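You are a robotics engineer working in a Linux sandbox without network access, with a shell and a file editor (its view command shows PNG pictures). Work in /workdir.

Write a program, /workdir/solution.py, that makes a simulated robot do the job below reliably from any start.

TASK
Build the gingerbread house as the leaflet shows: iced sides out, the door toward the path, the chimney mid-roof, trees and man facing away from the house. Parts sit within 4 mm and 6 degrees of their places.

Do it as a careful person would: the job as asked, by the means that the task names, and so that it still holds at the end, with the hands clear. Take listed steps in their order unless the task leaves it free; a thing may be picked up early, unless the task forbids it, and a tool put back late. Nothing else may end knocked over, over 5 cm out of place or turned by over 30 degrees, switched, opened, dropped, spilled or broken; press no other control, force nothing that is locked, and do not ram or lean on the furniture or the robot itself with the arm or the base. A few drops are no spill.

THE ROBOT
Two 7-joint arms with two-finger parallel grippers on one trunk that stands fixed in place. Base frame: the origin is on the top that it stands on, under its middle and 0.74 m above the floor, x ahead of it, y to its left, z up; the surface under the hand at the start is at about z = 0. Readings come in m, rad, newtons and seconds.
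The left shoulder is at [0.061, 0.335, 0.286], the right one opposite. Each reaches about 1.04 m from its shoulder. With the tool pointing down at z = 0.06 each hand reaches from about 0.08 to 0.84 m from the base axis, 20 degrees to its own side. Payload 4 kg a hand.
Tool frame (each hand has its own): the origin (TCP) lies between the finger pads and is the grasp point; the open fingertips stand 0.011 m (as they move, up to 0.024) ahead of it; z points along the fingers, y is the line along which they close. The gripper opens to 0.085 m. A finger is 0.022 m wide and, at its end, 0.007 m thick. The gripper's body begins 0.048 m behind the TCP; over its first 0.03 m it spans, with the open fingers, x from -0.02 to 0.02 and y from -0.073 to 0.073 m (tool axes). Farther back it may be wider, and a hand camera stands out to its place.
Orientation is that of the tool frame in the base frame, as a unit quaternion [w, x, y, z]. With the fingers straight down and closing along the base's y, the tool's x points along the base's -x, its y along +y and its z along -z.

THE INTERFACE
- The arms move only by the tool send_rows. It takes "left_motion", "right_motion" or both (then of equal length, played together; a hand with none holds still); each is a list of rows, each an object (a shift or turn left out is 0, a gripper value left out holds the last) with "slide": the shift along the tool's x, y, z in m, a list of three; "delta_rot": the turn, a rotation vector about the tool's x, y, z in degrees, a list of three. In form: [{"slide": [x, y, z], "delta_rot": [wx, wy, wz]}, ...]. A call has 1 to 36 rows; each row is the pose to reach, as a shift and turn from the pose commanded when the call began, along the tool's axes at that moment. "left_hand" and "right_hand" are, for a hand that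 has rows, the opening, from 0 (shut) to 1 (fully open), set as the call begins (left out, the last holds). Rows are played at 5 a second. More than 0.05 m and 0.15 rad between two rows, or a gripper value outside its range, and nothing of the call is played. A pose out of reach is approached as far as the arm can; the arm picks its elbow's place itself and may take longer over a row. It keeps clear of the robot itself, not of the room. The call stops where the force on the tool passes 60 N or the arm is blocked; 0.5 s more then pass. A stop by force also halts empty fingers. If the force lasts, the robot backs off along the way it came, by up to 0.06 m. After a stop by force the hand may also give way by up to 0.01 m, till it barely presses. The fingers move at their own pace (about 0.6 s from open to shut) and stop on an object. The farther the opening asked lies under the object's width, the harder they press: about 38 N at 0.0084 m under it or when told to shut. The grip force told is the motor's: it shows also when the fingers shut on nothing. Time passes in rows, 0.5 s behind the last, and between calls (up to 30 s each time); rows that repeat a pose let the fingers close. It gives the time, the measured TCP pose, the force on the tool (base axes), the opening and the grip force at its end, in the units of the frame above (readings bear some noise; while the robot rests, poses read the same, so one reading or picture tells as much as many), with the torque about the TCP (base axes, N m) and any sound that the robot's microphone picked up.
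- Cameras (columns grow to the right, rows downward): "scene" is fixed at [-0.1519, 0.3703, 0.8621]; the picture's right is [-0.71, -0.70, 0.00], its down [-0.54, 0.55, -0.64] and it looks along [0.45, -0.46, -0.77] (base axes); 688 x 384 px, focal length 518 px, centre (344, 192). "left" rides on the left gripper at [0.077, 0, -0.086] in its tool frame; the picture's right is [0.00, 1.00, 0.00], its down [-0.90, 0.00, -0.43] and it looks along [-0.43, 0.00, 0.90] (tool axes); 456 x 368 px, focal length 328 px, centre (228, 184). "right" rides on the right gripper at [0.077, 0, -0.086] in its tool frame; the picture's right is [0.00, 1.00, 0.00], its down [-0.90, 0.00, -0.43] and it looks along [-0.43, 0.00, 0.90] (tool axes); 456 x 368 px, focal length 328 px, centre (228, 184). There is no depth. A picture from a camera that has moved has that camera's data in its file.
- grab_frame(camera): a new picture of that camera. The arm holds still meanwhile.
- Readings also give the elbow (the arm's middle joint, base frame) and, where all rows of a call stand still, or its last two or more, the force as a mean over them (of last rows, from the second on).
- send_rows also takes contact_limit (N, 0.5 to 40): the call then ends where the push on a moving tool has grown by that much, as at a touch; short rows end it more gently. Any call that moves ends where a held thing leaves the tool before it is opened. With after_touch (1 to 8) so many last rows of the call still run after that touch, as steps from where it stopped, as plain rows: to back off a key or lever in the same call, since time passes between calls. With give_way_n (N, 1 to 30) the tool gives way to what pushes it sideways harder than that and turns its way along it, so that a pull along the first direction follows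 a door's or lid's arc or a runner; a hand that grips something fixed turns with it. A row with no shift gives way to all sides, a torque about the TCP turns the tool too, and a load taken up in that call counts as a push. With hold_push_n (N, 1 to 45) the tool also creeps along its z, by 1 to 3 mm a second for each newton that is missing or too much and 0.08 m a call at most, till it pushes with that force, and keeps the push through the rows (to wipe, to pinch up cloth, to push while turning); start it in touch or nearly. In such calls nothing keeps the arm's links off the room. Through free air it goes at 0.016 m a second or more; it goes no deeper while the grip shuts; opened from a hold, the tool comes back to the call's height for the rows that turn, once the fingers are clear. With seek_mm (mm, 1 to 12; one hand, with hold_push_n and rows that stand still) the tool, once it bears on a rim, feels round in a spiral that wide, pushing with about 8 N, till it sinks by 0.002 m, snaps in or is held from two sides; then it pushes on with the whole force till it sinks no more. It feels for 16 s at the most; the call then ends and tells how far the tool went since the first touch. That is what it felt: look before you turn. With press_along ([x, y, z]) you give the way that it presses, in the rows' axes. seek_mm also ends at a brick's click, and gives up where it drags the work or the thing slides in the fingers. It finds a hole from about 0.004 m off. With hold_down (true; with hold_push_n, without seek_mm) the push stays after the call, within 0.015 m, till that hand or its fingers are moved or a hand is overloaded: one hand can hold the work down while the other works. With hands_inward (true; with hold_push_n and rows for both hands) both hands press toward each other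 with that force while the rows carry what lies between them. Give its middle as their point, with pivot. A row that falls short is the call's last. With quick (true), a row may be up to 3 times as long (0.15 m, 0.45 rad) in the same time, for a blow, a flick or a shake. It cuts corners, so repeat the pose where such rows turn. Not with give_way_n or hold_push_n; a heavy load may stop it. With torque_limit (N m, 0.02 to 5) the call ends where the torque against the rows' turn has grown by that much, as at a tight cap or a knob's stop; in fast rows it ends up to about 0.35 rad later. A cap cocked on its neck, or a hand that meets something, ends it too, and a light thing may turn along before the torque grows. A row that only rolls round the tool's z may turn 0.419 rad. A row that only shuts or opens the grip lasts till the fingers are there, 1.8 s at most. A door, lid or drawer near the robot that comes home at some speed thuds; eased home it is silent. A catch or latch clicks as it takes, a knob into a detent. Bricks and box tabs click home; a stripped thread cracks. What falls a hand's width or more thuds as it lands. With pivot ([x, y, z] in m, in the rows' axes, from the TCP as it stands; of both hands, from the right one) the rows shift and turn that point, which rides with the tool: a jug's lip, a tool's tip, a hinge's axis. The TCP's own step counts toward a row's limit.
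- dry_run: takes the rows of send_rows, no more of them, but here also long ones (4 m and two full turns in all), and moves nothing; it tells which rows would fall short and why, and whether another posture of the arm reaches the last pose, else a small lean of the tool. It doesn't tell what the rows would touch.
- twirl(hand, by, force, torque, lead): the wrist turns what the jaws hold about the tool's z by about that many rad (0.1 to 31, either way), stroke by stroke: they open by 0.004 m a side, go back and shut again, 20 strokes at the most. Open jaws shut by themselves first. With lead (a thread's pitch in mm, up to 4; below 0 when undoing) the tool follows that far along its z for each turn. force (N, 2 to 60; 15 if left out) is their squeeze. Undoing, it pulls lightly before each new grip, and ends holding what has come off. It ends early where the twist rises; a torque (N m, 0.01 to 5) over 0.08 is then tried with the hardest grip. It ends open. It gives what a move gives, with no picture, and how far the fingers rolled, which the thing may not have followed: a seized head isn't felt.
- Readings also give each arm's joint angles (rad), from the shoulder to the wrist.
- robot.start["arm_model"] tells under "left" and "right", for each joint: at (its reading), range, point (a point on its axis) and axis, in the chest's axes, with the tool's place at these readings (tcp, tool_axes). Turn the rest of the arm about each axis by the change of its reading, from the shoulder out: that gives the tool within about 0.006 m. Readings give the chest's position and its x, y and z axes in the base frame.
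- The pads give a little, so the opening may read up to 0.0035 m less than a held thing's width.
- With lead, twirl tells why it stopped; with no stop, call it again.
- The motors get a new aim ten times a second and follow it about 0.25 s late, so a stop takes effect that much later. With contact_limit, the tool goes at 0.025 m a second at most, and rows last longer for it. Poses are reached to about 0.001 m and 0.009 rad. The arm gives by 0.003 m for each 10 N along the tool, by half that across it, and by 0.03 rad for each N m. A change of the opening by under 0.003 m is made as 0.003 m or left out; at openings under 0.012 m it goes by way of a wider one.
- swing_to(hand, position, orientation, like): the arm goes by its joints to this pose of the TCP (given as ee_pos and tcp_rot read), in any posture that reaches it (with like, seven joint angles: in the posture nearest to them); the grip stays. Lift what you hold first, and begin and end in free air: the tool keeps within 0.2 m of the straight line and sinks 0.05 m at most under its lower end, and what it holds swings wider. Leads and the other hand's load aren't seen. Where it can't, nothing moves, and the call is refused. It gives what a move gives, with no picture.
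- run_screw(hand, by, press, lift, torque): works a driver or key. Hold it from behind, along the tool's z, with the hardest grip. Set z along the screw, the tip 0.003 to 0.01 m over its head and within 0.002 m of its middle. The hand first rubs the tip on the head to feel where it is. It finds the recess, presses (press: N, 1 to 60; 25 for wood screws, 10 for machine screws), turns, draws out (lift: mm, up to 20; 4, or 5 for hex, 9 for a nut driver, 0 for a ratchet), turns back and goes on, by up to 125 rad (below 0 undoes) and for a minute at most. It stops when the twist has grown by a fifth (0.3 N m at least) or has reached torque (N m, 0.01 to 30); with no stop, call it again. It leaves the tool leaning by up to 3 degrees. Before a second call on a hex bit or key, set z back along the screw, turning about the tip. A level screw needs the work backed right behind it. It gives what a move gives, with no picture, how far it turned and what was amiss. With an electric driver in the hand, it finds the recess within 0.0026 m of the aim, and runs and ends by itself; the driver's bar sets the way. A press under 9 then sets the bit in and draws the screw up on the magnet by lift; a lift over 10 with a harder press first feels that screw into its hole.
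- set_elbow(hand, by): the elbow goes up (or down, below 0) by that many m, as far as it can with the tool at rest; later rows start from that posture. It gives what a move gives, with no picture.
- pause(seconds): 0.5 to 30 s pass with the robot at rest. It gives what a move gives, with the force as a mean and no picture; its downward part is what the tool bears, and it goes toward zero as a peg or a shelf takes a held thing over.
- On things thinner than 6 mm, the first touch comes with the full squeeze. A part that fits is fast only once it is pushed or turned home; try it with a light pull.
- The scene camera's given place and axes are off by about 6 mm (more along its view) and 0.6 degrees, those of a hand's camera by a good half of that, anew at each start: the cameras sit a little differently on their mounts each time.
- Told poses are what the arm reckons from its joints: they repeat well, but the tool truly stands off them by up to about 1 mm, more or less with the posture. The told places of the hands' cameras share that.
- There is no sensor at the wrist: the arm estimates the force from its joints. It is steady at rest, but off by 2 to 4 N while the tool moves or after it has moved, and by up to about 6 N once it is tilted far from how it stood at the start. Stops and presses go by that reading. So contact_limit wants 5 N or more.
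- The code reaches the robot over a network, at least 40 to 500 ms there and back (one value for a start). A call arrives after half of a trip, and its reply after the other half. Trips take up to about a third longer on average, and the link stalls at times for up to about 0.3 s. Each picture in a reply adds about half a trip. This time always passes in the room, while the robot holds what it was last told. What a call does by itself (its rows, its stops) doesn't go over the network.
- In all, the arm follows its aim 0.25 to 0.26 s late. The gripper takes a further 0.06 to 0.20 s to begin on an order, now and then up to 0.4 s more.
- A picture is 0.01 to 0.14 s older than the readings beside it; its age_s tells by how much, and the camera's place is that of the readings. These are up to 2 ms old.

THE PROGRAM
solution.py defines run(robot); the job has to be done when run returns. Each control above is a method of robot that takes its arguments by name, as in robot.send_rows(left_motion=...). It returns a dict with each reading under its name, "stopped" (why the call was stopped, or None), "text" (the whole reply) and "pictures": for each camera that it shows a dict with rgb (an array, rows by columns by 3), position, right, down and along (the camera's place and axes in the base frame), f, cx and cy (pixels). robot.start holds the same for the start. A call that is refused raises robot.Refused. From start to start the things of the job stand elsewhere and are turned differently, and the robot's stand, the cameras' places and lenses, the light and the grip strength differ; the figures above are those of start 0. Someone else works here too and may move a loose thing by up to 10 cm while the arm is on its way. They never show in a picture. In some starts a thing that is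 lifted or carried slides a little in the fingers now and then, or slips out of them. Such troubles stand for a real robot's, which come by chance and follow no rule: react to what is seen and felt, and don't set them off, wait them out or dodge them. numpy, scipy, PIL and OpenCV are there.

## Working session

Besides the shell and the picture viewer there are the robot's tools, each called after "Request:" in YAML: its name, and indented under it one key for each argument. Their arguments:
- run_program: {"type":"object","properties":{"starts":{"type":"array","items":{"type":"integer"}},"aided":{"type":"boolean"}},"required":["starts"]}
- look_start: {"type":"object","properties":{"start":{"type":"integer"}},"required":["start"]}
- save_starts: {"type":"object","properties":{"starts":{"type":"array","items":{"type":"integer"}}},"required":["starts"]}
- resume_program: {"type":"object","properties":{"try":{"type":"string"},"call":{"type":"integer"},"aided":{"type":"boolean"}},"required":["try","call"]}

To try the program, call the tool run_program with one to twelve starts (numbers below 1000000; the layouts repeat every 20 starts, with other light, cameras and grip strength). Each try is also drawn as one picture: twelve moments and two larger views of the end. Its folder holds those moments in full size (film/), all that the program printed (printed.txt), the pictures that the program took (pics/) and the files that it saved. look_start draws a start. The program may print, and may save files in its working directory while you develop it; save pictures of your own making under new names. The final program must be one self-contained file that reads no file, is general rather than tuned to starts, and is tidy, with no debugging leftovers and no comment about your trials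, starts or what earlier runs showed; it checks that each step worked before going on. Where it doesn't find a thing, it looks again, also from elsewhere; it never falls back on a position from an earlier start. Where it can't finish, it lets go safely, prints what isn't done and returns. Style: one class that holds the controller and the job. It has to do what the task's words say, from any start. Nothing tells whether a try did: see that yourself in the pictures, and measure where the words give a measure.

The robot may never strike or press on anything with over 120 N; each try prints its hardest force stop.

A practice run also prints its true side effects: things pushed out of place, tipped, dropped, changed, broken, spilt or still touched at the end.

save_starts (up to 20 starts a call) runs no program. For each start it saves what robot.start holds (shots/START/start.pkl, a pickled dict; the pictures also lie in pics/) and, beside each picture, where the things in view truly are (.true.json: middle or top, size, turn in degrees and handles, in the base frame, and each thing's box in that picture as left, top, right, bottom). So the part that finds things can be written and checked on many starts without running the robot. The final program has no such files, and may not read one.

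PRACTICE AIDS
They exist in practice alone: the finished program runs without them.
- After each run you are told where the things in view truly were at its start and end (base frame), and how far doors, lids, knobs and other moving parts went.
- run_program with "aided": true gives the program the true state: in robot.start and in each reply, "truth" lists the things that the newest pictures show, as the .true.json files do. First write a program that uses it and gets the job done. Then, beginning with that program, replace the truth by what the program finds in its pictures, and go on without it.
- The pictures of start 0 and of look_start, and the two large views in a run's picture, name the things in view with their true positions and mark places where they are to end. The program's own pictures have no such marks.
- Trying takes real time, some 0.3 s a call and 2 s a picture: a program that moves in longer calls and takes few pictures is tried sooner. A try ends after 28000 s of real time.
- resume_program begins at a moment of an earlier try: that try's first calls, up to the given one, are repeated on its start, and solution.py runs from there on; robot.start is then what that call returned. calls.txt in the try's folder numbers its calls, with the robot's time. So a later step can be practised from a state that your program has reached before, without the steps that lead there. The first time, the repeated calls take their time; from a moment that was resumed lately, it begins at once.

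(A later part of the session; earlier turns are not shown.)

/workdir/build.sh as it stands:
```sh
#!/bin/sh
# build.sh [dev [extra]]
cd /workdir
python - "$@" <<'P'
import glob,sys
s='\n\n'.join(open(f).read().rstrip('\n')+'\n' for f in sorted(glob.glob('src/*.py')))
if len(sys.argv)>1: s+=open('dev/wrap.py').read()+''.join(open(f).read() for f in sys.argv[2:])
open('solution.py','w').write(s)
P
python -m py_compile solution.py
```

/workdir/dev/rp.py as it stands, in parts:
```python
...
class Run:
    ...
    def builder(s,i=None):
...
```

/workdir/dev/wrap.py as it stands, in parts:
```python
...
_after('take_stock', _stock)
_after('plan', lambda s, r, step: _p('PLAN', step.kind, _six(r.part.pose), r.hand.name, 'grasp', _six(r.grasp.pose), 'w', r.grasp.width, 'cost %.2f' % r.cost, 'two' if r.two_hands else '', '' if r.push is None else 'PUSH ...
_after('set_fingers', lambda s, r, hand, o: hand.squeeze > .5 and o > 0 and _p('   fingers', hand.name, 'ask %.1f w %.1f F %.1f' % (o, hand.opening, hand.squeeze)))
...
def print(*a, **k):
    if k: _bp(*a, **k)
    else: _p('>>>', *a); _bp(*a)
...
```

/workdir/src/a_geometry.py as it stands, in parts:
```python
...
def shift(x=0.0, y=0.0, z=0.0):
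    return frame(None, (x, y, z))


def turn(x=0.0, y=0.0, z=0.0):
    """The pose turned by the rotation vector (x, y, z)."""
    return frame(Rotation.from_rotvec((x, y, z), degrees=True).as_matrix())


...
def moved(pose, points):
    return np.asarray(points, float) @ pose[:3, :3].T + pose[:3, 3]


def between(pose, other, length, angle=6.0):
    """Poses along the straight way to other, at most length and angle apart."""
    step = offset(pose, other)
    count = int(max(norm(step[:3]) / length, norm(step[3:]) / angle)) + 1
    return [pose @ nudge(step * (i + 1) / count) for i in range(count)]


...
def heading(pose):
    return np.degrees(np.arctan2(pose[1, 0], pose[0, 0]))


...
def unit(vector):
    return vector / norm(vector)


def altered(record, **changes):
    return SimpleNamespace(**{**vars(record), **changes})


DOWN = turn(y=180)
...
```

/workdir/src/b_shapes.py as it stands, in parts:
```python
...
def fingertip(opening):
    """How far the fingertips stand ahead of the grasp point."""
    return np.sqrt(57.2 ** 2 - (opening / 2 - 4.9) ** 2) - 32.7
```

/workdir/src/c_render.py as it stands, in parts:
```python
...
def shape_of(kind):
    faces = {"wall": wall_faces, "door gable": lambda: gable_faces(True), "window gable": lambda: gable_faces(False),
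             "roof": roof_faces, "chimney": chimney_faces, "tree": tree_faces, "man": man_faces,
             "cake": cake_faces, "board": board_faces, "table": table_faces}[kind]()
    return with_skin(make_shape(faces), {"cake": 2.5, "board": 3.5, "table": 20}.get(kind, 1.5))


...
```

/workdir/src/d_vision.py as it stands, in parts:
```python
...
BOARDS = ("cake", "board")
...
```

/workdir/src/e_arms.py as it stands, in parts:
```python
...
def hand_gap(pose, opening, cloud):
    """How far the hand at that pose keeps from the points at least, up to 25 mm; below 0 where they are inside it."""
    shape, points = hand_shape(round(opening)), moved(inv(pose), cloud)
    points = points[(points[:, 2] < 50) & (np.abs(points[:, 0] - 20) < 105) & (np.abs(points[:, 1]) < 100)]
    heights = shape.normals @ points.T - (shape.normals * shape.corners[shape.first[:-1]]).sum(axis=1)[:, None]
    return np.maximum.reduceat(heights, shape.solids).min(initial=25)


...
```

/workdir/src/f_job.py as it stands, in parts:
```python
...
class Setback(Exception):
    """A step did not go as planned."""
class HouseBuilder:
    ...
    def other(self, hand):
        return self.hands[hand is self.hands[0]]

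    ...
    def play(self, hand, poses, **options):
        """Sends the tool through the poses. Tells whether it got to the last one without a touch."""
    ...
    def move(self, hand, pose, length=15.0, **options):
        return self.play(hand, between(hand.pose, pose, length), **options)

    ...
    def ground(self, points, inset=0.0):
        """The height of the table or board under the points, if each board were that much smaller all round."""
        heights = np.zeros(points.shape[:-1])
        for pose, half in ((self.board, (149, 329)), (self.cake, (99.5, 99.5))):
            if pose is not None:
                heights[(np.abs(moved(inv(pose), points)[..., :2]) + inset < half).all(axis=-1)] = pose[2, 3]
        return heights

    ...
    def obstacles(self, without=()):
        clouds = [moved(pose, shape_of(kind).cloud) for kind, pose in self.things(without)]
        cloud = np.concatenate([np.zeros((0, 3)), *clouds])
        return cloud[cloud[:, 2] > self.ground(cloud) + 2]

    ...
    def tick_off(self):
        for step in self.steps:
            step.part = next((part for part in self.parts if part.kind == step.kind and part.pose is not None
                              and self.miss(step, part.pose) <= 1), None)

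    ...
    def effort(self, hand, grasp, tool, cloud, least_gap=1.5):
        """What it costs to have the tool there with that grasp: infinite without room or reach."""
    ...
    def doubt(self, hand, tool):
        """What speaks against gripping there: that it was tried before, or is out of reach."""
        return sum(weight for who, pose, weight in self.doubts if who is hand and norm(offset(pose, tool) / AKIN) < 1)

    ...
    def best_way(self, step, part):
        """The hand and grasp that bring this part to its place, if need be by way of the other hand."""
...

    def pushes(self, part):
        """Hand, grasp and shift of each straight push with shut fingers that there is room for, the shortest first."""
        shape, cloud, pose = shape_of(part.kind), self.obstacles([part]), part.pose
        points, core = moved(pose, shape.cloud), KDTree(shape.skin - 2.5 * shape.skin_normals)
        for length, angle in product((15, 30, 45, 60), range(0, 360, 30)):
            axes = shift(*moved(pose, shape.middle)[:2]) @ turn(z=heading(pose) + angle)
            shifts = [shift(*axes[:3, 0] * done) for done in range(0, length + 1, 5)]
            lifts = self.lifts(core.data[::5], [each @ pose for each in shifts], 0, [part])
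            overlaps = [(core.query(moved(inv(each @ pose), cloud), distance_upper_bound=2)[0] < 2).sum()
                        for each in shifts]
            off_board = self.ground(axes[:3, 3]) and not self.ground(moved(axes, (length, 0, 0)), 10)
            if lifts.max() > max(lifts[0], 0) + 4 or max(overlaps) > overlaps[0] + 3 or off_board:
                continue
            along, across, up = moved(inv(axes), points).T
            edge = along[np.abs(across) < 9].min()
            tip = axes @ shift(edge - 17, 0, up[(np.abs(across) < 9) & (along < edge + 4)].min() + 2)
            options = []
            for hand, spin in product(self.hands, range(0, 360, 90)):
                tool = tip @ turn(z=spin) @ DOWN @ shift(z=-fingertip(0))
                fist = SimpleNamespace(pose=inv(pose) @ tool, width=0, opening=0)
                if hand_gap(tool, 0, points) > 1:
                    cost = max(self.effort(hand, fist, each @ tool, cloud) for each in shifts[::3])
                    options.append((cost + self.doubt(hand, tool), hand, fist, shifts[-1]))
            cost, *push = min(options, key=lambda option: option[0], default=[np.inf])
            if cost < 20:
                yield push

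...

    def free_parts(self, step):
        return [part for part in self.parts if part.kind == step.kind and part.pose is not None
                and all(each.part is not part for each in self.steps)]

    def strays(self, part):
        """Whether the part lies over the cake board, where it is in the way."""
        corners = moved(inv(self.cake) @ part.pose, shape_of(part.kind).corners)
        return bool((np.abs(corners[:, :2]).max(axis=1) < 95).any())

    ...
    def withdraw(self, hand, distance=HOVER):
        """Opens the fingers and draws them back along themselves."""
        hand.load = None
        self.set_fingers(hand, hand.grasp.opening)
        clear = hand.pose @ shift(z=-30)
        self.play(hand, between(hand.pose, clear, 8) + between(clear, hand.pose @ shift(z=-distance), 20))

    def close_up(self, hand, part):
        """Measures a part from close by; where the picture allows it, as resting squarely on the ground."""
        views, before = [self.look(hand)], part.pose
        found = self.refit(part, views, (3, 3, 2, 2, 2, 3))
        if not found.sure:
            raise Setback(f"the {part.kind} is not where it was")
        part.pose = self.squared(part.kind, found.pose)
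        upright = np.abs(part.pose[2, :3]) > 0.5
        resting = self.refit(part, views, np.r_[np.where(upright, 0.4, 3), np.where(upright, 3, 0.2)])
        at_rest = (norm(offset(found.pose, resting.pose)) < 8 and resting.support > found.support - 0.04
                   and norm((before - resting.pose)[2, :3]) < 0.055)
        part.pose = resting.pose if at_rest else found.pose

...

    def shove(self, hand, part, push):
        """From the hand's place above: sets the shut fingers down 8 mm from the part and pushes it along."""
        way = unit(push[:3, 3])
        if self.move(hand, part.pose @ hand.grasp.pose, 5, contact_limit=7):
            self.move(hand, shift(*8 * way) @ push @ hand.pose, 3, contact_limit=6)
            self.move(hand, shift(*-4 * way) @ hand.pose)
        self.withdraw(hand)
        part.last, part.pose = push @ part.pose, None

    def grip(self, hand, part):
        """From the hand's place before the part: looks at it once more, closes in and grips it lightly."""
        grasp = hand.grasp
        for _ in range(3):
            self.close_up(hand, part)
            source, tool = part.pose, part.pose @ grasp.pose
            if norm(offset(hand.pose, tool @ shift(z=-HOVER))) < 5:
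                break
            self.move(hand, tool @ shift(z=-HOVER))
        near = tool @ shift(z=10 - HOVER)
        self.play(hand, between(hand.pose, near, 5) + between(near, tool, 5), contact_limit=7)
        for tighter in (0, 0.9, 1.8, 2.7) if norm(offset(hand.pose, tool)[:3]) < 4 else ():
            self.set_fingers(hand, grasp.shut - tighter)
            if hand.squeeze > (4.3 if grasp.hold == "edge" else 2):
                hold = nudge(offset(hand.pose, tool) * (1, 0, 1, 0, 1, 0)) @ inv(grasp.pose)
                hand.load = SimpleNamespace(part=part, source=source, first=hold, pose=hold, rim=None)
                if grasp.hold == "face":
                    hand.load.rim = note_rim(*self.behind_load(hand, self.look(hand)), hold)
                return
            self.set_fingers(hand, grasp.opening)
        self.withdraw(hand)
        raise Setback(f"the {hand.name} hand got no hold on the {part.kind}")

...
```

```bash
cd /workdir; cat > e15.py <<'E'
from dev.ed import *
cut(F,'    def pushes(self, part):','    def free_parts(self, step):','''    def slides(self, part):
        """The straight ways that the part is free to slide, the shortest first: each as its axes and its steps."""
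        shape, cloud, pose = shape_of(part.kind), self.obstacles([part]), part.pose
        core = KDTree(shape.skin - 2.5 * shape.skin_normals)
        for length, angle in product((15, 30, 45, 60, 90, 130), range(0, 360, 30)):
            axes = shift(*moved(pose, shape.middle)[:2]) @ turn(z=heading(pose) + angle)
            shifts = [shift(*axes[:3, 0] * done) for done in range(0, length + 1, 5)]
            lifts = self.lifts(core.data[::5], [each @ pose for each in shifts], 0, [part])
            overlaps = [(core.query(moved(inv(each @ pose), cloud), distance_upper_bound=2)[0] < 2).sum()
                        for each in shifts]
            off_board = self.ground(axes[:3, 3]) and not self.ground(moved(axes, (length, 0, 0)), 10)
            if lifts.max() <= max(lifts[0], 0) + 4 and max(overlaps) <= overlaps[0] + 3 and not off_board:
                yield axes, shifts

    def best_fist(self, part, axes, shifts):
        """The cost, hand and grasp of the easiest way to slide the part so with shut fingers."""
        cloud, best = self.obstacles([part]), (np.inf, None, None)
        for fist, hand in product(fists_for(part, axes), self.hands):
            tool = part.pose @ fist.pose
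            cost = fist.cost + self.doubt(hand, tool)
            for each in shifts[::3]:
                if cost < best[0]:
                    cost = max(cost, fist.cost + self.doubt(hand, tool) + self.effort(hand, fist, each @ tool, cloud))
            if cost < best[0]:
                best = (cost, hand, fist)
        return best

    def way_to_free(self, step, part):
        """A push after which a part that cannot be gripped now can be."""
        pose = part.pose
        for axes, shifts in self.slides(part):
            cost, hand, fist = self.best_fist(part, axes, shifts)
            if cost < 20:
                part.pose = shifts[-1] @ pose
                way, part.pose = self.best_way(step, part), pose
                if np.isfinite(way.cost):
                    return altered(way, hand=hand, grasp=fist, push=shifts[-1])
        return None

    def plan(self, step):
        """The best way to do the step that leaves a good way to do its twin, or None. Strays go first."""
        parts = self.free_parts(step)
        twins = [each for each in self.steps if each.kind == step.kind and each is not step and not each.part]
        ways = [self.best_way(step, part) for part in parts]
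        for way in ways:
            way.cost += sum(min(self.best_way(twin, part).cost, 40) for twin, part in product(twins, parts)
                            if part is not way.part)
        for way in sorted(ways, key=lambda way: (not self.strays(way.part), way.cost)):
            way = way if np.isfinite(way.cost) else self.way_to_free(step, way.part)
            if way:
                return way
        return None

''')
open(E,'a').write('''

def fists_for(part, axes):
    """Grasps with shut fingers: behind the part to push it along the first axis, and on its top to drag it."""
    points = moved(part.pose, shape_of(part.kind).cloud)
    along, across, up = moved(inv(axes), points).T
    along, up = along[np.abs(across) < 9], up[np.abs(across) < 9]
    spots = [(along.min() - 17, up[along < along.min() + 4].min() + 2, "back", 0)]
    spots += [(x, up[np.abs(along - x) < 9].max(initial=0) + 2, "top", 3) for x in (0, along.max() - 12)]
    for (x, z, hold, cost), lean, spin in product(spots, (0, -20, 20, -40, 40), range(0, 360, 90)):
        corner = shift(11 * np.sign(lean), 0, -fingertip(0))
        tool = axes @ shift(x, 0, z) @ turn(z=spin) @ turn(y=lean) @ DOWN @ corner
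        if hand_gap(tool, 0, points) > 1:
            yield SimpleNamespace(pose=inv(part.pose) @ tool, width=0, opening=0, hold=hold, cost=cost + abs(lean) / 20)
''')
cut(F,'    def shove(self','    def grip(self','''    def shove(self, hand, part, push):
        """From the hand's place above: sets the shut fingers down behind the part or on it, and slides it along."""
        way, on_top = unit(push[:3, 3]), hand.grasp.hold == "top"
        if self.move(hand, part.pose @ hand.grasp.pose @ shift(z=8 * on_top), 4, contact_limit=7) != on_top:
            self.move(hand, shift(*8 * way) @ push @ hand.pose, 3, contact_limit=12 if on_top else 6)
            self.move(hand, shift(*-4 * way) @ hand.pose)
        self.withdraw(hand)
        part.last, part.pose = push @ part.pose, None

''')
sub(F,'''        if not found.sure:
            raise Setback(f"the {part.kind} is not where it was")
''','''        if not found.sure:
            if self.other(hand).load and found.length < 30:
                part.pose = before
                return
            raise Setback(f"the {part.kind} is not where it was")
''')
E
./py e15.py; sed -i "s/'PUSH %s' % r.push\[:3, 3\]/'PUSH %s %s' % (r.push[:3, 3], r.grasp.hold)/" dev/wrap.py
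cat > dev/t37.py <<'E'
from dev.rp import *
for a in sys.argv[1:]:
    r,i,kind=a.split(':'); R=Run('036_start'+r); b=R.builder(int(i)); step=next(s for s in b.steps if s.kind==kind and not s.part)
    t=time.time(); w=b.plan(step)
    print(a,w and (six(w.part.pose),w.hand.name,getattr(w.grasp,'hold',0),round(w.cost,1),w.two_hands,None if w.push is None else w.push[:3,3], six(w.part.pose@w.grasp.pose)),'%.0f s'%(time.time()-t),flush=True)
E
./py -c "
from dev.rp import *
print(six(turn(y=20)@DOWN@shift(11,0,0)))
for r in '132','135','138':
    R=Run('036_start'+r); print([(i,l['call']) for i,l in enumerate(R.L) if i%8==0])
"; ./py dev/t37.py 135:167:chimney 138:139:tree "132:142:window gable"
```

```text
[ -10.34    0.      3.76   -0.   -160.     -0.  ]
[(0, 5), (8, 23), (16, 47), (24, 67), (32, 93), (40, 118), (48, 142), (56, 167), (64, 188), (72, 208), (80, 236), (88, 259), (96, 279), (104, 298), (112, 322), (120, 343), (128, 362), (136, 380)]
[(0, 5), (8, 24), (16, 48), (24, 78), (32, 103), (40, 129), (48, 158), (56, 192), (64, 212), (72, 239), (80, 281), (88, 302), (96, 324), (104, 344), (112, 368), (120, 385), (128, 404), (136, 430), (144, 451), (152, 471), (160, 489)]
[(0, 5), (8, 24), (16, 47), (24, 76), (32, 102), (40, 130), (48, 159), (56, 180), (64, 209), (72, 235), (80, 266), (88, 288), (96, 312), (104, 333), (112, 360), (120, 380), (128, 399), (136, 419)]
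135:167:chimney (array([ 350.3 ,  -27.39,   36.73, -116.05,  -21.29, -115.52]), 'right', 'top', np.float64(12.9), True, array([-12.79, -43.14,   0.  ]), array([ 367.27,  -29.2 ,   77.9 , -107.68,  144.24,    0.  ])) 106 s
138:139:tree (array([ 247.95,   87.52,   31.88,   26.44,  125.85, -115.56]), 'right', 'top', np.float64(14.2), True, array([-44.52,   6.55,   0.  ]), array([233.73,  56.77,  61.77,  10.22, 139.69,  -3.72])) 109 s
132:142:window gable (array([431.14,  15.13,  26.44,  91.23,  36.84,  11.43]), 'right', 'back', np.float64(12.6), True, array([-0.92, 29.99,  0.  ]), array([457.18, -85.24,  40.14,  -2.76, 179.98,   0.  ])) 7 s
```

```bash
cd /workdir; cat > dev/mkres.py <<'E'
from dev.rp import *
# mkres RUN:CALL:TIME ...   state of the first look after that call
out=[]
for a in sys.argv[1:]:
    r,c,t=a.split(':'); R=Run(r); l=next((l for l in R.L if l['call']>int(c)),R.L[-1])
    out.append((float(t),{k:v.tolist() for k,v in R.mount.items()},{k:v.tolist() for k,v in R.tint.items()},[(k,P.tolist()) for k,P in l['things']]))
    print(l['call'],[k for k,P in l['things']])
open('dev/exres.py','w').write('''
SETBACKS = 8
def _prelude(b):
    _, mount, tint, things = min(%r, key=lambda e: abs(e[0] - b.robot.start['t']))
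    for h in b.hands: h.mount, h.tint = np.array(mount[h.name]), np.array(tint[h.name])
    for k, P in things:
        P = np.array(P)
        if k == 'table': continue
        if k in BOARDS: setattr(b, k, P)
        else: next(p for p in b.parts if p.kind == k and p.pose is None).pose = P
    b.tick_off()
'''%out)
E
W=150 ./lg 036_start132 'PLAN|>>>' | tail -8; W=150 ./lg 036_start120 'PLAN|>>>' | sed -n 9,20p
```

```text
[468.4 c221] >>> Looking again: the window gable had to be pushed to where it can be gripped.
[528.0 c251] PLAN none window gable
[528.0 c251] PLAN tree [249.5 -325.6 11.6 0.4 0.4 -89.7] left grasp [0. 0. 56.8 180. 0. 0.] w 5.8 cost 0.76 
[641.3 c302] PLAN none window gable
[641.3 c302] PLAN man [248.1 -258.5 11.3 -0.6 0.2 -91.] left grasp [0. 0. 44.5 180. 0. 0.] w 5.8 cost 0.60 
[758.7 c360] PLAN none window gable
[842.1 c394] PLAN none window gable
[856.0 c395] >>> Not in place: window gable, roof, roof, chimney.
[447.5 c222] >>> Looking again: the right hand got no hold on the roof.
[501.2 c252] PLAN roof [365.9 -199.6 15. -67.8 71.5 -71.5] right grasp [0. -28.8 34. 0. 127.3 127.3] w 18.6 cost 2.07 
[564.0 c277] PLAN roof [273.3 -169.3 15. -68.7 70.1 -70.1] left grasp [0. -28.8 34. 0. 127.3 127.3] w 18.6 cost 1.35 
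[614.1 c304] PLAN chimney [343.2 -301.4 11.9 0.2 -1.1 151.2] right grasp [-6.5 0. 45.5 0. 165. 0.] w 23.8 cost 0.48 
[661.9 c331] PLAN tree [230.8 -123.3 10.1 0.3 -0. -91.] right grasp [-4.1 0. 48.1 0. 165. 0.] w 5.8 cost 2.36 
[689.4 c344] >>> Looking again: the tree slipped out of the right hand.
[741.1 c373] PLAN tree [259.8 107.7 58.7 -102.6 -100.4 -40.9] left grasp [13.2 0. 9.7 0. -30. 0.] w 5.8 cost 16.84 two 
[820.3 c396] >>> Looking again: the tree is not where it was.
[905.9 c435] PLAN tree [259.2 107.5 58.9 -103.1 -100.4 -40.6] left grasp [13.2 0. 9.7 46.6 -0. -173.9] w 5.8 cost 17.13 two 
[974.5 c457] >>> Looking again: the tree is not where it was.
[1052.7 c495] PLAN tree [259.1 107.6 58.7 -102.8 -100.7 -41.9] right grasp [13.2 0. 9.7 46.6 -0. -173.9] w 5.8 cost 17.62 two 
[1112.5 c515] >>> Looking again: the tree is not where it was.
```

```bash
cd /workdir; ./py dev/mkres.py 036_start135:304:644.5 036_start138:303:603.3 036_start132:251:528 036_start120:373:741.1 && ./build.sh dev dev/exres.py
```

```text
309 ['table', 'board', 'cake', 'wall', 'wall', 'door gable', 'window gable', 'roof', 'roof', 'chimney', 'tree', 'tree', 'man']
309 ['table', 'board', 'cake', 'wall', 'wall', 'door gable', 'window gable', 'roof', 'roof', 'chimney', 'tree', 'tree', 'man']
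256 ['table', 'board', 'cake', 'wall', 'wall', 'door gable', 'window gable', 'roof', 'roof', 'chimney', 'tree', 'man', 'tree']
378 ['table', 'board', 'cake', 'wall', 'wall', 'window gable', 'door gable', 'roof', 'roof', 'chimney', 'tree', 'man', 'tree']
```

Request:
resume_program:
  try: "036_start135"
  call: 304
  aided: true

```text
start 135: the program ran to its end; ended at 1415 s after 327 calls; force stops 0; side effects: none; picture: runs/037_start135/film.png
truly, at the start (base frame, m): cake board middle [0.32, 0.044, 0.022], turned -91.0 degrees; gingerbread wall middle [0.232, 0.235, 0.044], turned -91.0 degrees; gingerbread wall middle [0.292, 0.235, 0.044], turned -91.0 degrees; gingerbread door gable middle [0.357, 0.239, 0.062], turned -91.0 degrees; gingerbread window gable middle [0.427, 0.238, 0.062], turned -91.0 degrees; gingerbread roof middle [0.322, -0.146, 0.023], turned -91.0 degrees; gingerbread roof middle [0.422, -0.147, 0.023], turned -91.0 degrees; gingerbread chimney middle [0.455, -0.32, 0.015], turned -64.0 degrees; gingerbread tree middle [0.244, -0.1, 0.045], turned -91.0 degrees; gingerbread man middle [0.243, -0.167, 0.042], turned -91.0 degrees; gingerbread tree middle [0.243, -0.235, 0.045], turned -91.0 degrees; leaflet middle [0.602, -0.17, 0.133], turned -88.0 degrees; yellow t-shirt middle [0.624, 0.186, 0.035], its own corners (two of the hem, then the upper outer ends) [[0.648, 0.126, 0.001], [0.601, 0.177, 0.001], [0.635, 0.292, 0.001], [0.663, 0.21, 0.001]], the middle of its top edge [0.645, 0.202, 0.077], 17% lying open; parts board middle [0.325, 0.044, 0.011], turned -91.0 degrees
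truly, at the end (base frame, m): cake board middle [0.32, 0.044, 0.022], turned -91.0 degrees; gingerbread wall middle [0.351, 0.082, 0.054], turned 180.0 degrees; gingerbread wall middle [0.35, 0.006, 0.054], turned 0.0 degrees; gingerbread door gable middle [0.31, 0.045, 0.072], turned -90.0 degrees; gingerbread window gable middle [0.39, 0.044, 0.072], turned 90.0 degrees; gingerbread roof middle [0.351, 0.08, 0.107], turned 180.0 degrees; gingerbread roof middle [0.349, 0.009, 0.107], turned 0.0 degrees; gingerbread chimney middle [0.349, 0.045, 0.138], turned -90.0 degrees; gingerbread tree middle [0.269, 0.116, 0.055], turned -91.0 degrees; gingerbread man middle [0.238, 0.014, 0.052], turned -90.0 degrees; gingerbread tree middle [0.267, -0.027, 0.055], turned -91.0 degrees
Looking again: the chimney had to be pushed to where it can be gripped.
Looking again: the chimney had to be pushed to where it can be gripped.
Looking again: the chimney had to be pushed to where it can be gripped.
Looking again: the chimney had to be pushed to where it can be gripped.
The gingerbread house is built.
```

```bash
cd /workdir; W=190 ./lg 037_start135 'PLAN|>>>|part chimney|touch' | head -40
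```

```text
[706.6 c31] part chimney [350.3 -27. 37.3 -116.2 -20.9 -116.2] ERR [0.1 1.3 0.3] yaw 37.8/171.0 tilt 90
[706.6 c31] PLAN chimney [350.3 -27. 37.3 -116.2 -20.9 -116.2] left grasp [41.3 8.1 13.7 -99.3 -43.5 99.3] w 0 cost 12.95 two PUSH [-17. -41.7 0.] top
[754.2 c38] STOP touch row 21 [[0.5, -1.9, 3.8]]
[763.1 c42] >>> Looking again: the chimney had to be pushed to where it can be gripped.
[817.6 c71] part chimney [350. -27.3 37.3 -116.1 -21.1 -116.1] ERR [-0.2 2.1 0.3] yaw -14.8/171.0 tilt 90
[817.6 c71] PLAN chimney [350. -27.3 37.3 -116.1 -21.1 -116.1] left grasp [41.3 7.4 15.9 42.6 -82.5 -42.6] w 0 cost 12.95 two PUSH [-11.5 -43.5 0.] top
[867.0 c79] STOP touch row 21 [[0.7, -0.1, 2.5]]
[876.1 c83] >>> Looking again: the chimney had to be pushed to where it can be gripped.
[938.7 c114] part chimney [343.9 -51.1 37.3 -19.3 88.5 19.3] ERR [0.1 1.7 0.3] yaw 168.0/164.0 tilt 90
[938.7 c114] PLAN chimney [343.9 -51.1 37.3 -19.3 88.5 19.3] left grasp [-41. -4.8 10. -18.4 88.6 -18.4] w 0 cost 13.79 two PUSH [-10. -11.1 0.] top
[982.2 c121] STOP touch row 20 [[1.3, -0.7, 1.0]]
[989.2 c125] >>> Looking again: the chimney had to be pushed to where it can be gripped.
[1045.1 c154] part chimney [343.8 -51.2 37.3 -19.2 88.5 19.2] ERR [0. 1.5 0.3] yaw -68.0/163.0 tilt 90
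[1045.1 c154] PLAN chimney [343.8 -51.2 37.3 -19.2 88.5 19.2] left grasp [-41. 0. 21.1 -67.4 70.5 -67.4] w 0 cost 12.94 two PUSH [5.6 -13.9 0.] top
[1086.1 c162] STOP touch row 2 [[-0.3, 0.9, 3.2]]
[1093.1 c166] >>> Looking again: the chimney had to be pushed to where it can be gripped.
[1148.3 c195] part chimney [347.8 -61.7 37.3 -19.3 88.5 19.3] ERR [0. 1.2 0.3] yaw -67.3/153.0 tilt 90
[1148.3 c195] PLAN chimney [347.8 -61.7 37.3 -19.3 88.5 19.3] left grasp [-27.3 0. 5.4 90. 0. 155.9] w 23.8 cost 12.97 two 
[1256.6 c239] PLAN tree [243.9 -98.8 11.2 -0.2 0.1 -90.3] right grasp [-4.1 0. 48.1 0. 165. 0.] w 5.8 cost 1.45 
[1292.0 c258] STOP touch row 12 [[-0.2, 0.9, 4.2]]
[1300.7 c264] PLAN tree [242.5 -233.9 11.4 0.2 0.3 -90.9] left grasp [0. 0. 56.8 180. 0. 0.] w 5.8 cost 1.04 
[1339.9 c286] STOP touch row 12 [[0.8, -1.7, 2.1]]
[1350.2 c293] PLAN man [242.4 -165.9 11.6 -0.6 0.8 -91.4] left grasp [5.4 0. 50.1 178.5 0. -23.5] w 5.8 cost 1.08 
[1379.0 c310] STOP touch row 12 [[0.4, 0.0, 1.4]]
[1414.7 c327] >>> The gingerbread house is built.
```

```bash
cd /workdir; cat > e16.py <<'E'
from dev.ed import *
sub(F,'''            self.move(hand, shift(*8 * way) @ push @ hand.pose, 3, contact_limit=12 if on_top else 6)
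''','''            start = shift(z=-1.5 * on_top) @ hand.pose
            self.play(hand, between(start, shift(*8 * way) @ push @ start, 3), contact_limit=14 if on_top else 6)
''')
E
./py e16.py; ./build.sh dev dev/exres.py
```

```text
(no output)
```

Request:
resume_program:
  try: "036_start138"
  call: 303
  aided: true

```text
start 138: the program ran to its end; ended at 1431 s after 339 calls; force stops 0; side effects: none; picture: runs/038_start138/film.png
truly, at the start (base frame, m): cake board middle [0.283, 0.037, 0.022], turned -94.0 degrees; gingerbread wall middle [0.236, 0.214, 0.044], turned -89.0 degrees; gingerbread wall middle [0.296, 0.215, 0.044], turned -89.0 degrees; gingerbread door gable middle [0.361, 0.221, 0.062], turned -89.0 degrees; gingerbread window gable middle [0.431, 0.223, 0.062], turned -89.0 degrees; gingerbread roof middle [0.336, -0.164, 0.023], turned -89.0 degrees; gingerbread roof middle [0.436, -0.162, 0.023], turned -89.0 degrees; gingerbread chimney middle [0.307, -0.259, 0.033], turned -51.0 degrees; gingerbread tree middle [0.257, -0.12, 0.045], turned -89.0 degrees; gingerbread man middle [0.258, -0.187, 0.042], turned -89.0 degrees; gingerbread tree middle [0.259, -0.255, 0.045], turned -89.0 degrees; leaflet middle [0.6, -0.175, 0.133], turned -90.0 degrees; yellow t-shirt middle [0.624, 0.186, 0.035], its own corners (two of the hem, then the upper outer ends) [[0.648, 0.126, 0.001], [0.601, 0.177, 0.001], [0.635, 0.292, 0.001], [0.663, 0.21, 0.001]], the middle of its top edge [0.645, 0.202, 0.077], 17% lying open; parts board middle [0.334, 0.026, 0.011], turned -89.0 degrees
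truly, at the end (base frame, m): cake board middle [0.283, 0.037, 0.022], turned -94.0 degrees; gingerbread wall middle [0.317, 0.073, 0.054], turned 177.0 degrees; gingerbread door gable middle [0.274, 0.038, 0.072], turned -93.0 degrees; gingerbread window gable middle [0.354, 0.033, 0.072], turned 86.0 degrees; gingerbread roof middle [0.317, 0.071, 0.107], turned 177.0 degrees; gingerbread tree middle [0.238, 0.057, 0.028], turned 177.0 degrees; gingerbread man middle [0.2, 0.012, 0.052], turned -94.0 degrees; gingerbread tree middle [0.236, 0.112, 0.055], turned -94.0 degrees
Looking again: the tree is not in its place.
Looking again: the man sits badly in the hand.
Looking again: the tree had to be pushed to where it can be gripped.
Not in place: tree.
```

Request:
resume_program:
  try: "036_start132"
  call: 251
  aided: true

```text
start 132: the program ran to its end; ended at 1238 s after 344 calls; force stops 0; side effects: none; picture: runs/039_start132/film.png
truly, at the start (base frame, m): cake board middle [0.32, -0.045, 0.022], turned -89.0 degrees; gingerbread wall middle [0.228, 0.144, 0.044], turned -89.0 degrees; gingerbread wall middle [0.288, 0.145, 0.044], turned -89.0 degrees; gingerbread door gable middle [0.353, 0.151, 0.062], turned -89.0 degrees; gingerbread window gable middle [0.423, 0.152, 0.062], turned -89.0 degrees; gingerbread roof middle [0.327, -0.235, 0.023], turned -89.0 degrees; gingerbread roof middle [0.427, -0.233, 0.023], turned -89.0 degrees; gingerbread chimney middle [0.326, -0.326, 0.033], turned -55.0 degrees; gingerbread tree middle [0.247, -0.191, 0.045], turned -89.0 degrees; gingerbread man middle [0.248, -0.258, 0.042], turned -89.0 degrees; gingerbread tree middle [0.249, -0.326, 0.045], turned -89.0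 degrees; leaflet middle [0.604, -0.191, 0.133], turned -90.0 degrees; yellow t-shirt middle [0.624, 0.136, 0.035], its own corners (two of the hem, then the upper outer ends) [[0.648, 0.076, 0.001], [0.601, 0.127, 0.001], [0.635, 0.242, 0.001], [0.663, 0.16, 0.001]], the middle of its top edge [0.645, 0.152, 0.077], 17% lying open; parts board middle [0.325, -0.045, 0.011], turned -89.0 degrees
truly, at the end (base frame, m): cake board middle [0.317, -0.047, 0.022], turned -90.0 degrees; gingerbread wall middle [0.348, -0.008, 0.054], turned 180.0 degrees; gingerbread wall middle [0.347, -0.084, 0.054], turned 0.0 degrees; gingerbread door gable middle [0.307, -0.046, 0.072], turned -90.0 degrees; gingerbread window gable middle [0.387, -0.046, 0.072], turned 90.0 degrees; gingerbread roof middle [0.348, -0.011, 0.107], turned 180.0 degrees; gingerbread roof middle [0.347, -0.082, 0.107], turned 0.0 degrees; gingerbread chimney middle [0.348, -0.046, 0.138], turned 90.0 degrees; gingerbread tree middle [0.266, 0.026, 0.055], turned -90.0 degrees; gingerbread man middle [0.235, -0.076, 0.052], turned -90.0 degrees; gingerbread tree middle [0.265, -0.118, 0.055], turned -91.0 degrees
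Looking again: the window gable had to be pushed to where it can be gripped.
Looking again: the man sits badly in the hand.
The gingerbread house is built.
```

Request:
resume_program:
  try: "036_start120"
  call: 373
  aided: true

```text
start 120: the program ran to its end; ended at 1041 s after 146 calls; force stops 0; side effects: none; picture: runs/040_start120/film.png
truly, at the start (base frame, m): cake board middle [0.309, 0.02, 0.022], turned -91.0 degrees; gingerbread wall middle [0.224, 0.212, 0.044], turned -91.0 degrees; gingerbread wall middle [0.284, 0.21, 0.044], turned -91.0 degrees; gingerbread door gable middle [0.349, 0.214, 0.062], turned -91.0 degrees; gingerbread window gable middle [0.419, 0.212, 0.062], turned -91.0 degrees; gingerbread roof middle [0.309, -0.17, 0.023], turned -91.0 degrees; gingerbread roof middle [0.409, -0.173, 0.023], turned -91.0 degrees; gingerbread chimney middle [0.343, -0.302, 0.033], turned -28.0 degrees; gingerbread tree middle [0.231, -0.123, 0.045], turned -91.0 degrees; gingerbread man middle [0.23, -0.19, 0.042], turned -91.0 degrees; gingerbread tree middle [0.228, -0.258, 0.045], turned -91.0 degrees; leaflet middle [0.598, -0.169, 0.133], turned -88.0 degrees; parts board middle [0.314, 0.02, 0.011], turned -91.0 degrees; yellow t-shirt middle [0.624, 0.186, 0.035], its own corners (two of the hem, then the upper outer ends) [[0.648, 0.126, 0.001], [0.601, 0.177, 0.001], [0.635, 0.292, 0.001], [0.663, 0.211, 0.001]], the middle of its top edge [0.645, 0.202, 0.077], 17% lying open
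truly, at the end (base frame, m): cake board middle [0.309, 0.02, 0.022], turned -91.0 degrees; gingerbread wall middle [0.339, -0.019, 0.054], turned -1.0 degrees; gingerbread wall middle [0.341, 0.057, 0.054], turned 179.0 degrees; gingerbread door gable middle [0.3, 0.019, 0.072], turned -91.0 degrees; gingerbread window gable middle [0.38, 0.018, 0.072], turned 89.0 degrees; gingerbread roof middle [0.34, 0.054, 0.107], turned 179.0 degrees; gingerbread roof middle [0.34, -0.017, 0.107], turned -1.0 degrees; gingerbread chimney middle [0.34, 0.019, 0.138], turned 89.0 degrees; gingerbread tree middle [0.259, 0.092, 0.055], turned -91.0 degrees; gingerbread man middle [0.227, -0.008, 0.052], turned -92.0 degrees; gingerbread tree middle [0.256, -0.05, 0.055], turned -91.0 degrees
The gingerbread house is built.
```

```bash
cd /workdir; W=190 ./lg 038_start138 'PLAN|>>>|part tree|touch|PUT' | head -40; echo; W=190 ./lg 039_start132 '>>>.*man' 7;  W=190 ./lg 038_start138 '>>>.*man' 7; W=190 ./lg 038_start138 '>>>.*not in its' 7
```

```text
[660.9 c30] part tree [249.1 38.4 37.3 -69.7 -68.5 -47.9] ERR [-1.1 6.1 0.1] yaw 27.9/137.0 tilt 110
[660.9 c30] part tree [259.3 -254.8 11.6 -0.1 0. -88.8] ERR [0.4 0.2 -0.8] yaw -88.8/-89.0 tilt 0
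[660.9 c30] PLAN tree [259.3 -254.8 11.6 -0.1 0. -88.8] right grasp [-8.2 0. 46.8 0. 150. 0.] w 5.8 cost 41.98 
[718.4 c48] STOP touch row 8 [[1.8, -2.7, 2.0]]
[722.5 c51] STOP touch row 9 [[3.2, 0.0, 2.3]]
[732.2 c58] >>> Looking again: the tree is not in its place.
[792.1 c87] part tree [242.2 95. 34.5 -11.2 -136.7 114.] ERR [-0.1 2.1 -1.4] yaw 173.4/173.0 tilt 100
[792.1 c87] part tree [236.1 112.9 23.2 -6.7 -5.7 -93.5] ERR [-0.4 1.4 -1.5] yaw -93.7/-94.0 tilt 8
[792.1 c87] PLAN tree [236.1 112.9 23.2 -6.7 -5.7 -93.5] right grasp [-6. 0. 54.9 0. 165. 0.] w 5.8 cost 41.18 
[847.6 c106] STOP touch row 11 [[3.0, -2.9, 2.9]]
[857.5 c113] PLAN none tree
[857.5 c113] PLAN man [258.4 -187.3 11.6 0.2 0. -90.1] left grasp [5.4 0. 50.1 178.5 0. -23.5] w 5.8 cost 1.18 
[923.7 c134] STOP touch row 6 [[-0.5, 1.2, 0.3]]
[927.4 c137] STOP touch row 6 [[-0.6, 2.2, 0.6]]
[931.0 c140] STOP touch row 5 [[-1.4, 2.1, 2.4]]
[934.5 c143] STOP touch row 5 [[-1.8, 0.0, 4.5]]
[938.1 c146] STOP touch row 6 [[-1.9, 1.5, 0.1]]
[941.8 c149] STOP touch row 6 [[1.3, 0.1, 0.6]]
[945.6 c153] >>> Looking again: the man sits badly in the hand.
[945.6 c153] PUT BACK left
[952.5 c155] STOP touch row 15 [[-1.0, 0.8, 0.1]]
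[1011.8 c187] part tree [239.6 91.4 30. 12.1 130. -117.8] ERR [0.3 2. -1.4] yaw 176.9/177.0 tilt 95
[1011.8 c187] part tree [235.6 113.6 21.3 -0.5 0.3 -93.5] ERR [-0.1 1.7 -1.1] yaw -93.5/-94.0 tilt 0
[1011.8 c187] PLAN tree [239.6 91.4 30. 12.1 130. -117.8] left grasp [1.4 -33.6 32.8 -92.4 -46.6 0.2] w 0 cost 13.32 two PUSH [-40.1 -20.4 0.] top
[1059.0 c194] STOP touch row 21 [[0.6, 1.1, 1.3]]
[1067.7 c198] >>> Looking again: the tree had to be pushed to where it can be gripped.
[1121.1 c227] part tree [239.1 91.3 30. 19.2 123.3 -115.6] ERR [0.2 1.8 -0.2] yaw 177.3/177.0 tilt 95
[1121.1 c227] part tree [235.7 113.6 21.3 -0.3 0.3 -93.1] ERR [-0. 1.6 -1.] yaw -93.1/-94.0 tilt 0
[1121.1 c227] PLAN none tree
[1121.1 c227] PLAN man [255.6 -191.4 37.7 74.5 77.1 -62.7] right grasp [-8.6 0. 15.1 46.6 0. 173.9] w 5.8 cost 18.60 two 
[1229.9 c265] STOP touch row 9 [[0.4, 1.3, 2.2]]
[1299.6 c302] part tree [239.2 91.4 30.2 18.8 123.6 -115.4] ERR [0.4 1.9 -0.2] yaw 177.4/177.0 tilt 95
[1299.6 c302] part tree [235.9 113.8 21.4 -0.2 0.2 -93.3] ERR [-0. 1.8 -0.9] yaw -93.3/-94.0 tilt 0
[1299.6 c302] PLAN none tree
[1398.1 c338] part tree [239.3 91.3 30. 18.7 123.7 -115.9] ERR [0.4 1.7 -0.3] yaw 177.2/177.0 tilt 95
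[1398.1 c338] part tree [235.8 113.6 21.2 -0.3 0.2 -93.6] ERR [-0.1 1.7 -1.2] yaw -93.6/-94.0 tilt 0
[1398.1 c338] PLAN none tree
[1431.0 c339] >>> Not in place: tree.

[1069.1 c258] parked right -0.63 -0.07 0.05 1.96 0.00 1.26 1.55
[1079.5 c263] joints left [249. -258. 140.] 1.09 0.89 -0.39 1.07 0.32 1.22 0.14 | 1.25 0.87 0.00 1.06 -0.01 1.21 0.33
[1079.5 c264] refit L79 man [-0.2 0.1 0.3 -0.7 0.2 0.4] sup 0.78 share 0.49 len 60 ERR [0.8 -0.6 -0.5] yaw -90.4/-89.0 tilt 0
[1079.5 c264] refit L79 man [0. 0.4 0. -0. 0. -0.2] sup 0.73 share 0.56 len 59 ERR [1.2 -0.6 0.] yaw -90.7/-89.0 tilt 0
[1079.5 c264] close man [248.3 -258.8 11.5 -1. 0.5 -90.4] ERR [0.8 -0.6 -0.5] yaw -90.4/-89.0 tilt 0
[1085.4 c266] fingers left ask 4.5 w 6.1 F 3.9
[1088.5 c270] held L81 man [-0.2 0. 0.2 0. 0. 0.] [0. 0. 0.] sup 0.36 0.36 w 6.1 ERR [1. -1.5 -0.7] yaw -90.3/-90.0 tilt 1
[1088.5 c270] >>> Looking again: the man sits badly in the hand.
[938.1 c146] STOP touch row 6 [[-1.9, 1.5, 0.1]]
[938.1 c147] held L50 man [1.8 0.1 -0.7 -0. 1.9 0.1] [2. -1. 2.] sup 0.47 0.47 w 5.5 ERR [-1. -3.8 -1.6] yaw -93.2/-93.0 tilt 10
[938.1 c147] miss seat 2.12 [-2.4 -1.3 6.5 -0.7 0.2 0.3]
[941.8 c149] STOP touch row 6 [[1.3, 0.1, 0.6]]
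[941.8 c150] held L51 man [1.8 -0.1 -0.7 0. 1.9 -0.1] [2. -1. 2.] sup 0.48 0.48 w 5.5 ERR [-0.5 -4.3 -2.1] yaw -93.0/-93.0 tilt 10
[941.8 c150] miss seat 1.80 [-0. -0.6 5.9 0.4 -0.2 0.4]
[945.6 c153] held L52 man [1.8 -0.1 -0.7 0. 1.9 -0.1] [2. -1. 2.] sup 0.27 0.27 w 5.5 ERR [0.2 -3.9 -2.1] yaw -93.6/-94.0 tilt 11
[945.6 c153] >>> Looking again: the man sits badly in the hand.
[722.5 c52] held L18 tree [-0.5 -0. 1. 0. 0. -0.] [0. 0. 0.] sup 0.81 0.81 w 5.5 ERR [-0.8 -1. -1.5] yaw -93.2/-93.0 tilt 4
[722.5 c52] miss seat 0.25 [-0. 0.1 0.8 0. -0.3 0.4]
[732.2 c57] elbow right j3 -0.79 -> -0.34 in 1.7 s [-0.1 0.4 -0.8 -0. -0. 0.]
[732.2 c57] joints right [227. 114. 150.] 0.99 0.58 -0.34 1.64 0.23 0.96 1.68 | 1.21 0.55 0.00 1.65 -0.00 0.94 1.88
[732.2 c58] cake [-0.3 -0.1 0. 0. 0. -0.1] sup 0.85 len 536 ERR [0.5 1.1 0.] yaw -93.6/-94.0 tilt 0
[732.2 c58] refit L20 tree [0.2 0.3 0.6 0. -7.1 -0.6] sup 0.94 share 0.75 len 124 ERR [-0.3 0.8 -1.2] yaw -93.7/-94.0 tilt 8
[732.2 c58] miss check 1.49 [-3.5 0.3 1.1 0.1 -7.4 -0.1]
[732.2 c58] >>> Looking again: the tree is not in its place.
```

```bash
cd /workdir; python -m dev.sh 039_start132 79,80,81 3 1.0; for r in runs/03[02]_* runs/036_*; do [ -f $r/log.txt ] && grep -h "held" $r/log.txt | sed -E 's/.*held L[0-9]+ (.*) \[.*\] \[.*\] sup ([0-9.]+) .*/\1 \2/' ; done | awk '{k=$1; v=$NF+0; if (v>0&&v<0.55) lo[k]++; n[k]++} END {for (k in n) print k, n[k], lo[k]}' | head; grep -n "def fit_held" -B1 -A22 src/d_vision.py
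```

```text
[ 298 
window 114 1
[1038.7 1 
[1031.5 1 
[1075.4 1 
tree 235 1
wall 232 
[1068.5 1 
[1082.6 1 
[1077.9 1 
364-
365:def fit_held(view, backdrop, kind, holds, spread, squeeze):
366-    """The best fit from these poses in the tool frame. spread counts at the pads, which squash the part."""
367-    fits = []
368-    for hold in holds:
369-        at_pads = make_shape(placed(inv(PADS) @ hold, shape_of(kind).faces))
370-        fits.append(fit([view], [backdrop], at_pads, view.tool @ PADS, spread, squeeze=squeeze))
371-        fits[-1].pose = fits[-1].pose @ inv(PADS) @ hold
372-    return max(fits, key=lambda found: found.support)Traceback (most recent call last):
  File "<frozen runpy>", line 203, in _run_module_as_main
  File "<frozen runpy>", line 88, in _run_code
  File "/workdir/dev/sh.py", line 3, in <module>
    R=Run(sys.argv[1]); ims=[]
  File "/workdir/dev/rp.py", line 8, in __init__
    assert len(s.files)==len(s.L),(len(s.files),len(s.L))
           ^^^^^^^^^^^^^^^^^^^^^^
AssertionError: (106, 105)
```

View /workdir/view/a.png

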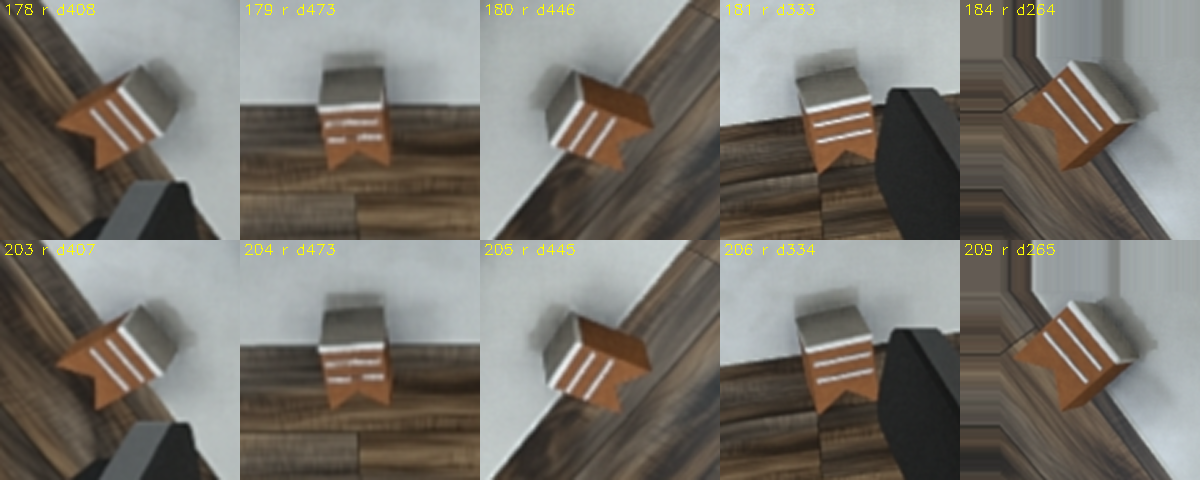

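```bash
cd /workdir; ls runs/039_start132/pics | head -4; sed -i 's/        assert len(s.files)==len(s.L)/        s.files=s.files[len(s.files)-len(s.L):]\n        assert len(s.files)==len(s.L)/' dev/rp.py; python -m dev.sh 039_start132 79,80,81 3 1.0; for r in runs/03[02]_* runs/036_*; do [ -f $r/log.txt ] && ./lg $(basename $r) " held L" | sed -E 's/.*held L[0-9]+ ([a-z ]*) \[.*sup ([0-9.]+) .*/\1 \2/' ; done | awk '{k=$1; v=$NF+0; if (v<0.55) lo[k]=lo[k] " " v; n[k]++} END {for (k in n) print k, n[k], lo[k]}' | head
```

```text
291_left.json
291_left.png
294_left.json
294_left.png
window 114  0.51
chimney 97  0.4 0.12
tree 235  0.5
wall 234 
roof 198 
man 105  0.49 0.17 0.33
door 134  0.33
```

View /workdir/view/a.png

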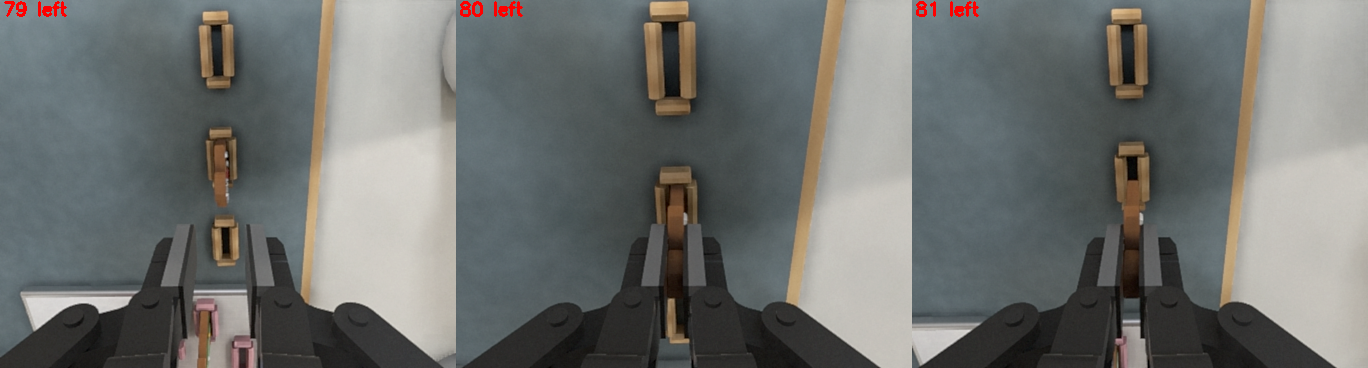

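```bash
cd /workdir; for r in runs/03[02]_* runs/036_*; do [ -f $r/log.txt ] && W=150 ./lg $(basename $r) " held L.*sup 0\.[0-3]" | sed "s/^/$(basename $r) /" ; done; for r in runs/03[02]_* runs/036_*; do [ -f $r/log.txt ] && W=150 ./lg $(basename $r) ">>> Look" | sed -E 's/.*again: //; s/(left|right)/X/' ; done | sort | uniq -c | sort -rn
```

```text
036_start127 [433.5 c202] held L65 door gable [3.2 -0.3 2.4 -1.6 -12. -0.3] sup 0.33 0.69 w 65.3 ERR [1.1 -0. -0.2] yaw -89.4/-89.0 tilt 92
036_start127 [754.9 c338] held L106 chimney [0.3 -0.1 6.4 0.2 -0.3 -0.] sup 0.12 0.76 w 23.2 ERR [1. -0.2 -0.7] yaw -6.3/174.0 tilt 0
036_start127 [882.1 c413] held L129 man [0.3 0. 0.7 0. -0.1 0.] [6.5 24. 0.] sup 0.17 0.19 w 4.0 ERR [1.1 34.6 48.2] yaw -89.2/92.0 tilt 99
036_start127 [970.5 c454] held L144 man [0.6 -0.1 -0.3 0. -0.1 -0.1] [0. 0. 0.] sup 0.33 0.74 w 5.5 ERR [0.8 -0.3 0.4] yaw 98.0/98.0 tilt 101
     34 the X hand did not get where it was sent.
     16 the cake board is not to be made out.
      6 the tree is not where it was.
      6 the chimney slipped out of the X hand.
      4 the roof slipped out of the X hand.
      3 the tree slipped out of the X hand.
      3 the X hand got no hold on the roof.
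      2 the roof is not where it was.
      2 the door gable slipped out of the X hand.
      2 the X hand got no hold on the chimney.
      1 the window gable slipped out of the X hand.
      1 the window gable had to be pushed to where it can be gripped.
      1 the window gable does not go into its place.
      1 the wall slipped out of the X hand.
      1 the man slipped out of the X hand.
      1 the door gable does not go into its place.
```

```bash
cd /workdir; for r in runs/03[0-9]_*; do n=$(grep -c "did not get where\|not to be made out" $r/printed.txt); [ $n -gt 0 ] && echo $r $n $(tail -1 $r/printed.txt); done; W=200 ./lg 036_start124 'did not get where' 3 | head -20
```

```text
runs/030_start213 16 Not in place: wall, wall, door gable, window gable, roof, roof, chimney, tree, tree, man.
runs/030_start215 16 Not in place: window gable, roof, roof, chimney, tree, tree, man.
runs/030_start219 17 Not in place: window gable, roof, roof, chimney, tree, tree, man.
runs/033_start224 11 Not in place: wall, chimney.
runs/035_start224 1 The gingerbread house is built.
runs/036_start124 3 The gingerbread house is built.
[725.5 c332] fingers left ask 26.6 w 28.8 F 6.2
[728.4 c335] held L101 chimney [-0.1 0.2 0.3 -0.2 -0. 0.3] sup 0.81 w 28.8 ERR [0.7 -0.7 -0.2] yaw -72.1/-72.0 tilt 90
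[730.6 c336] TEXT ['left hand out of reach, approached as far as the arm can: row 5 (row 5: the arm would meet the other arm; short by 0.007 m and 0.052 rad)']
[730.6 c336] >>> Looking again: the left hand did not get where it was sent.
--
[830.5 c380] fingers left ask 26.6 w 28.8 F 5.0
[833.3 c383] held L115 chimney [0.1 0.1 1.1 -0.2 -0.3 0.2] sup 0.82 w 28.8 ERR [0.2 -0.4 -0.2] yaw -71.6/-72.0 tilt 90
[835.7 c384] TEXT ['left hand out of reach, approached as far as the arm can: row 6 (row 6: the arm would meet the other arm; short by 0.009 m and 0.122 rad)']
[835.7 c384] >>> Looking again: the left hand did not get where it was sent.
--
[928.7 c426] fingers left ask 26.6 w 28.8 F 6.9
[931.5 c429] held L129 chimney [-0. 0.3 1.1 -0.1 0.2 0.2] sup 0.94 w 28.8 ERR [0.9 -0.7 0.1] yaw -71.9/-72.0 tilt 90
[933.9 c430] TEXT ['left hand out of reach, approached as far as the arm can: row 6 (row 6: the arm would meet the other arm; short by 0.005 m and 0.035 rad)']
[933.9 c430] >>> Looking again: the left hand did not get where it was sent.
```

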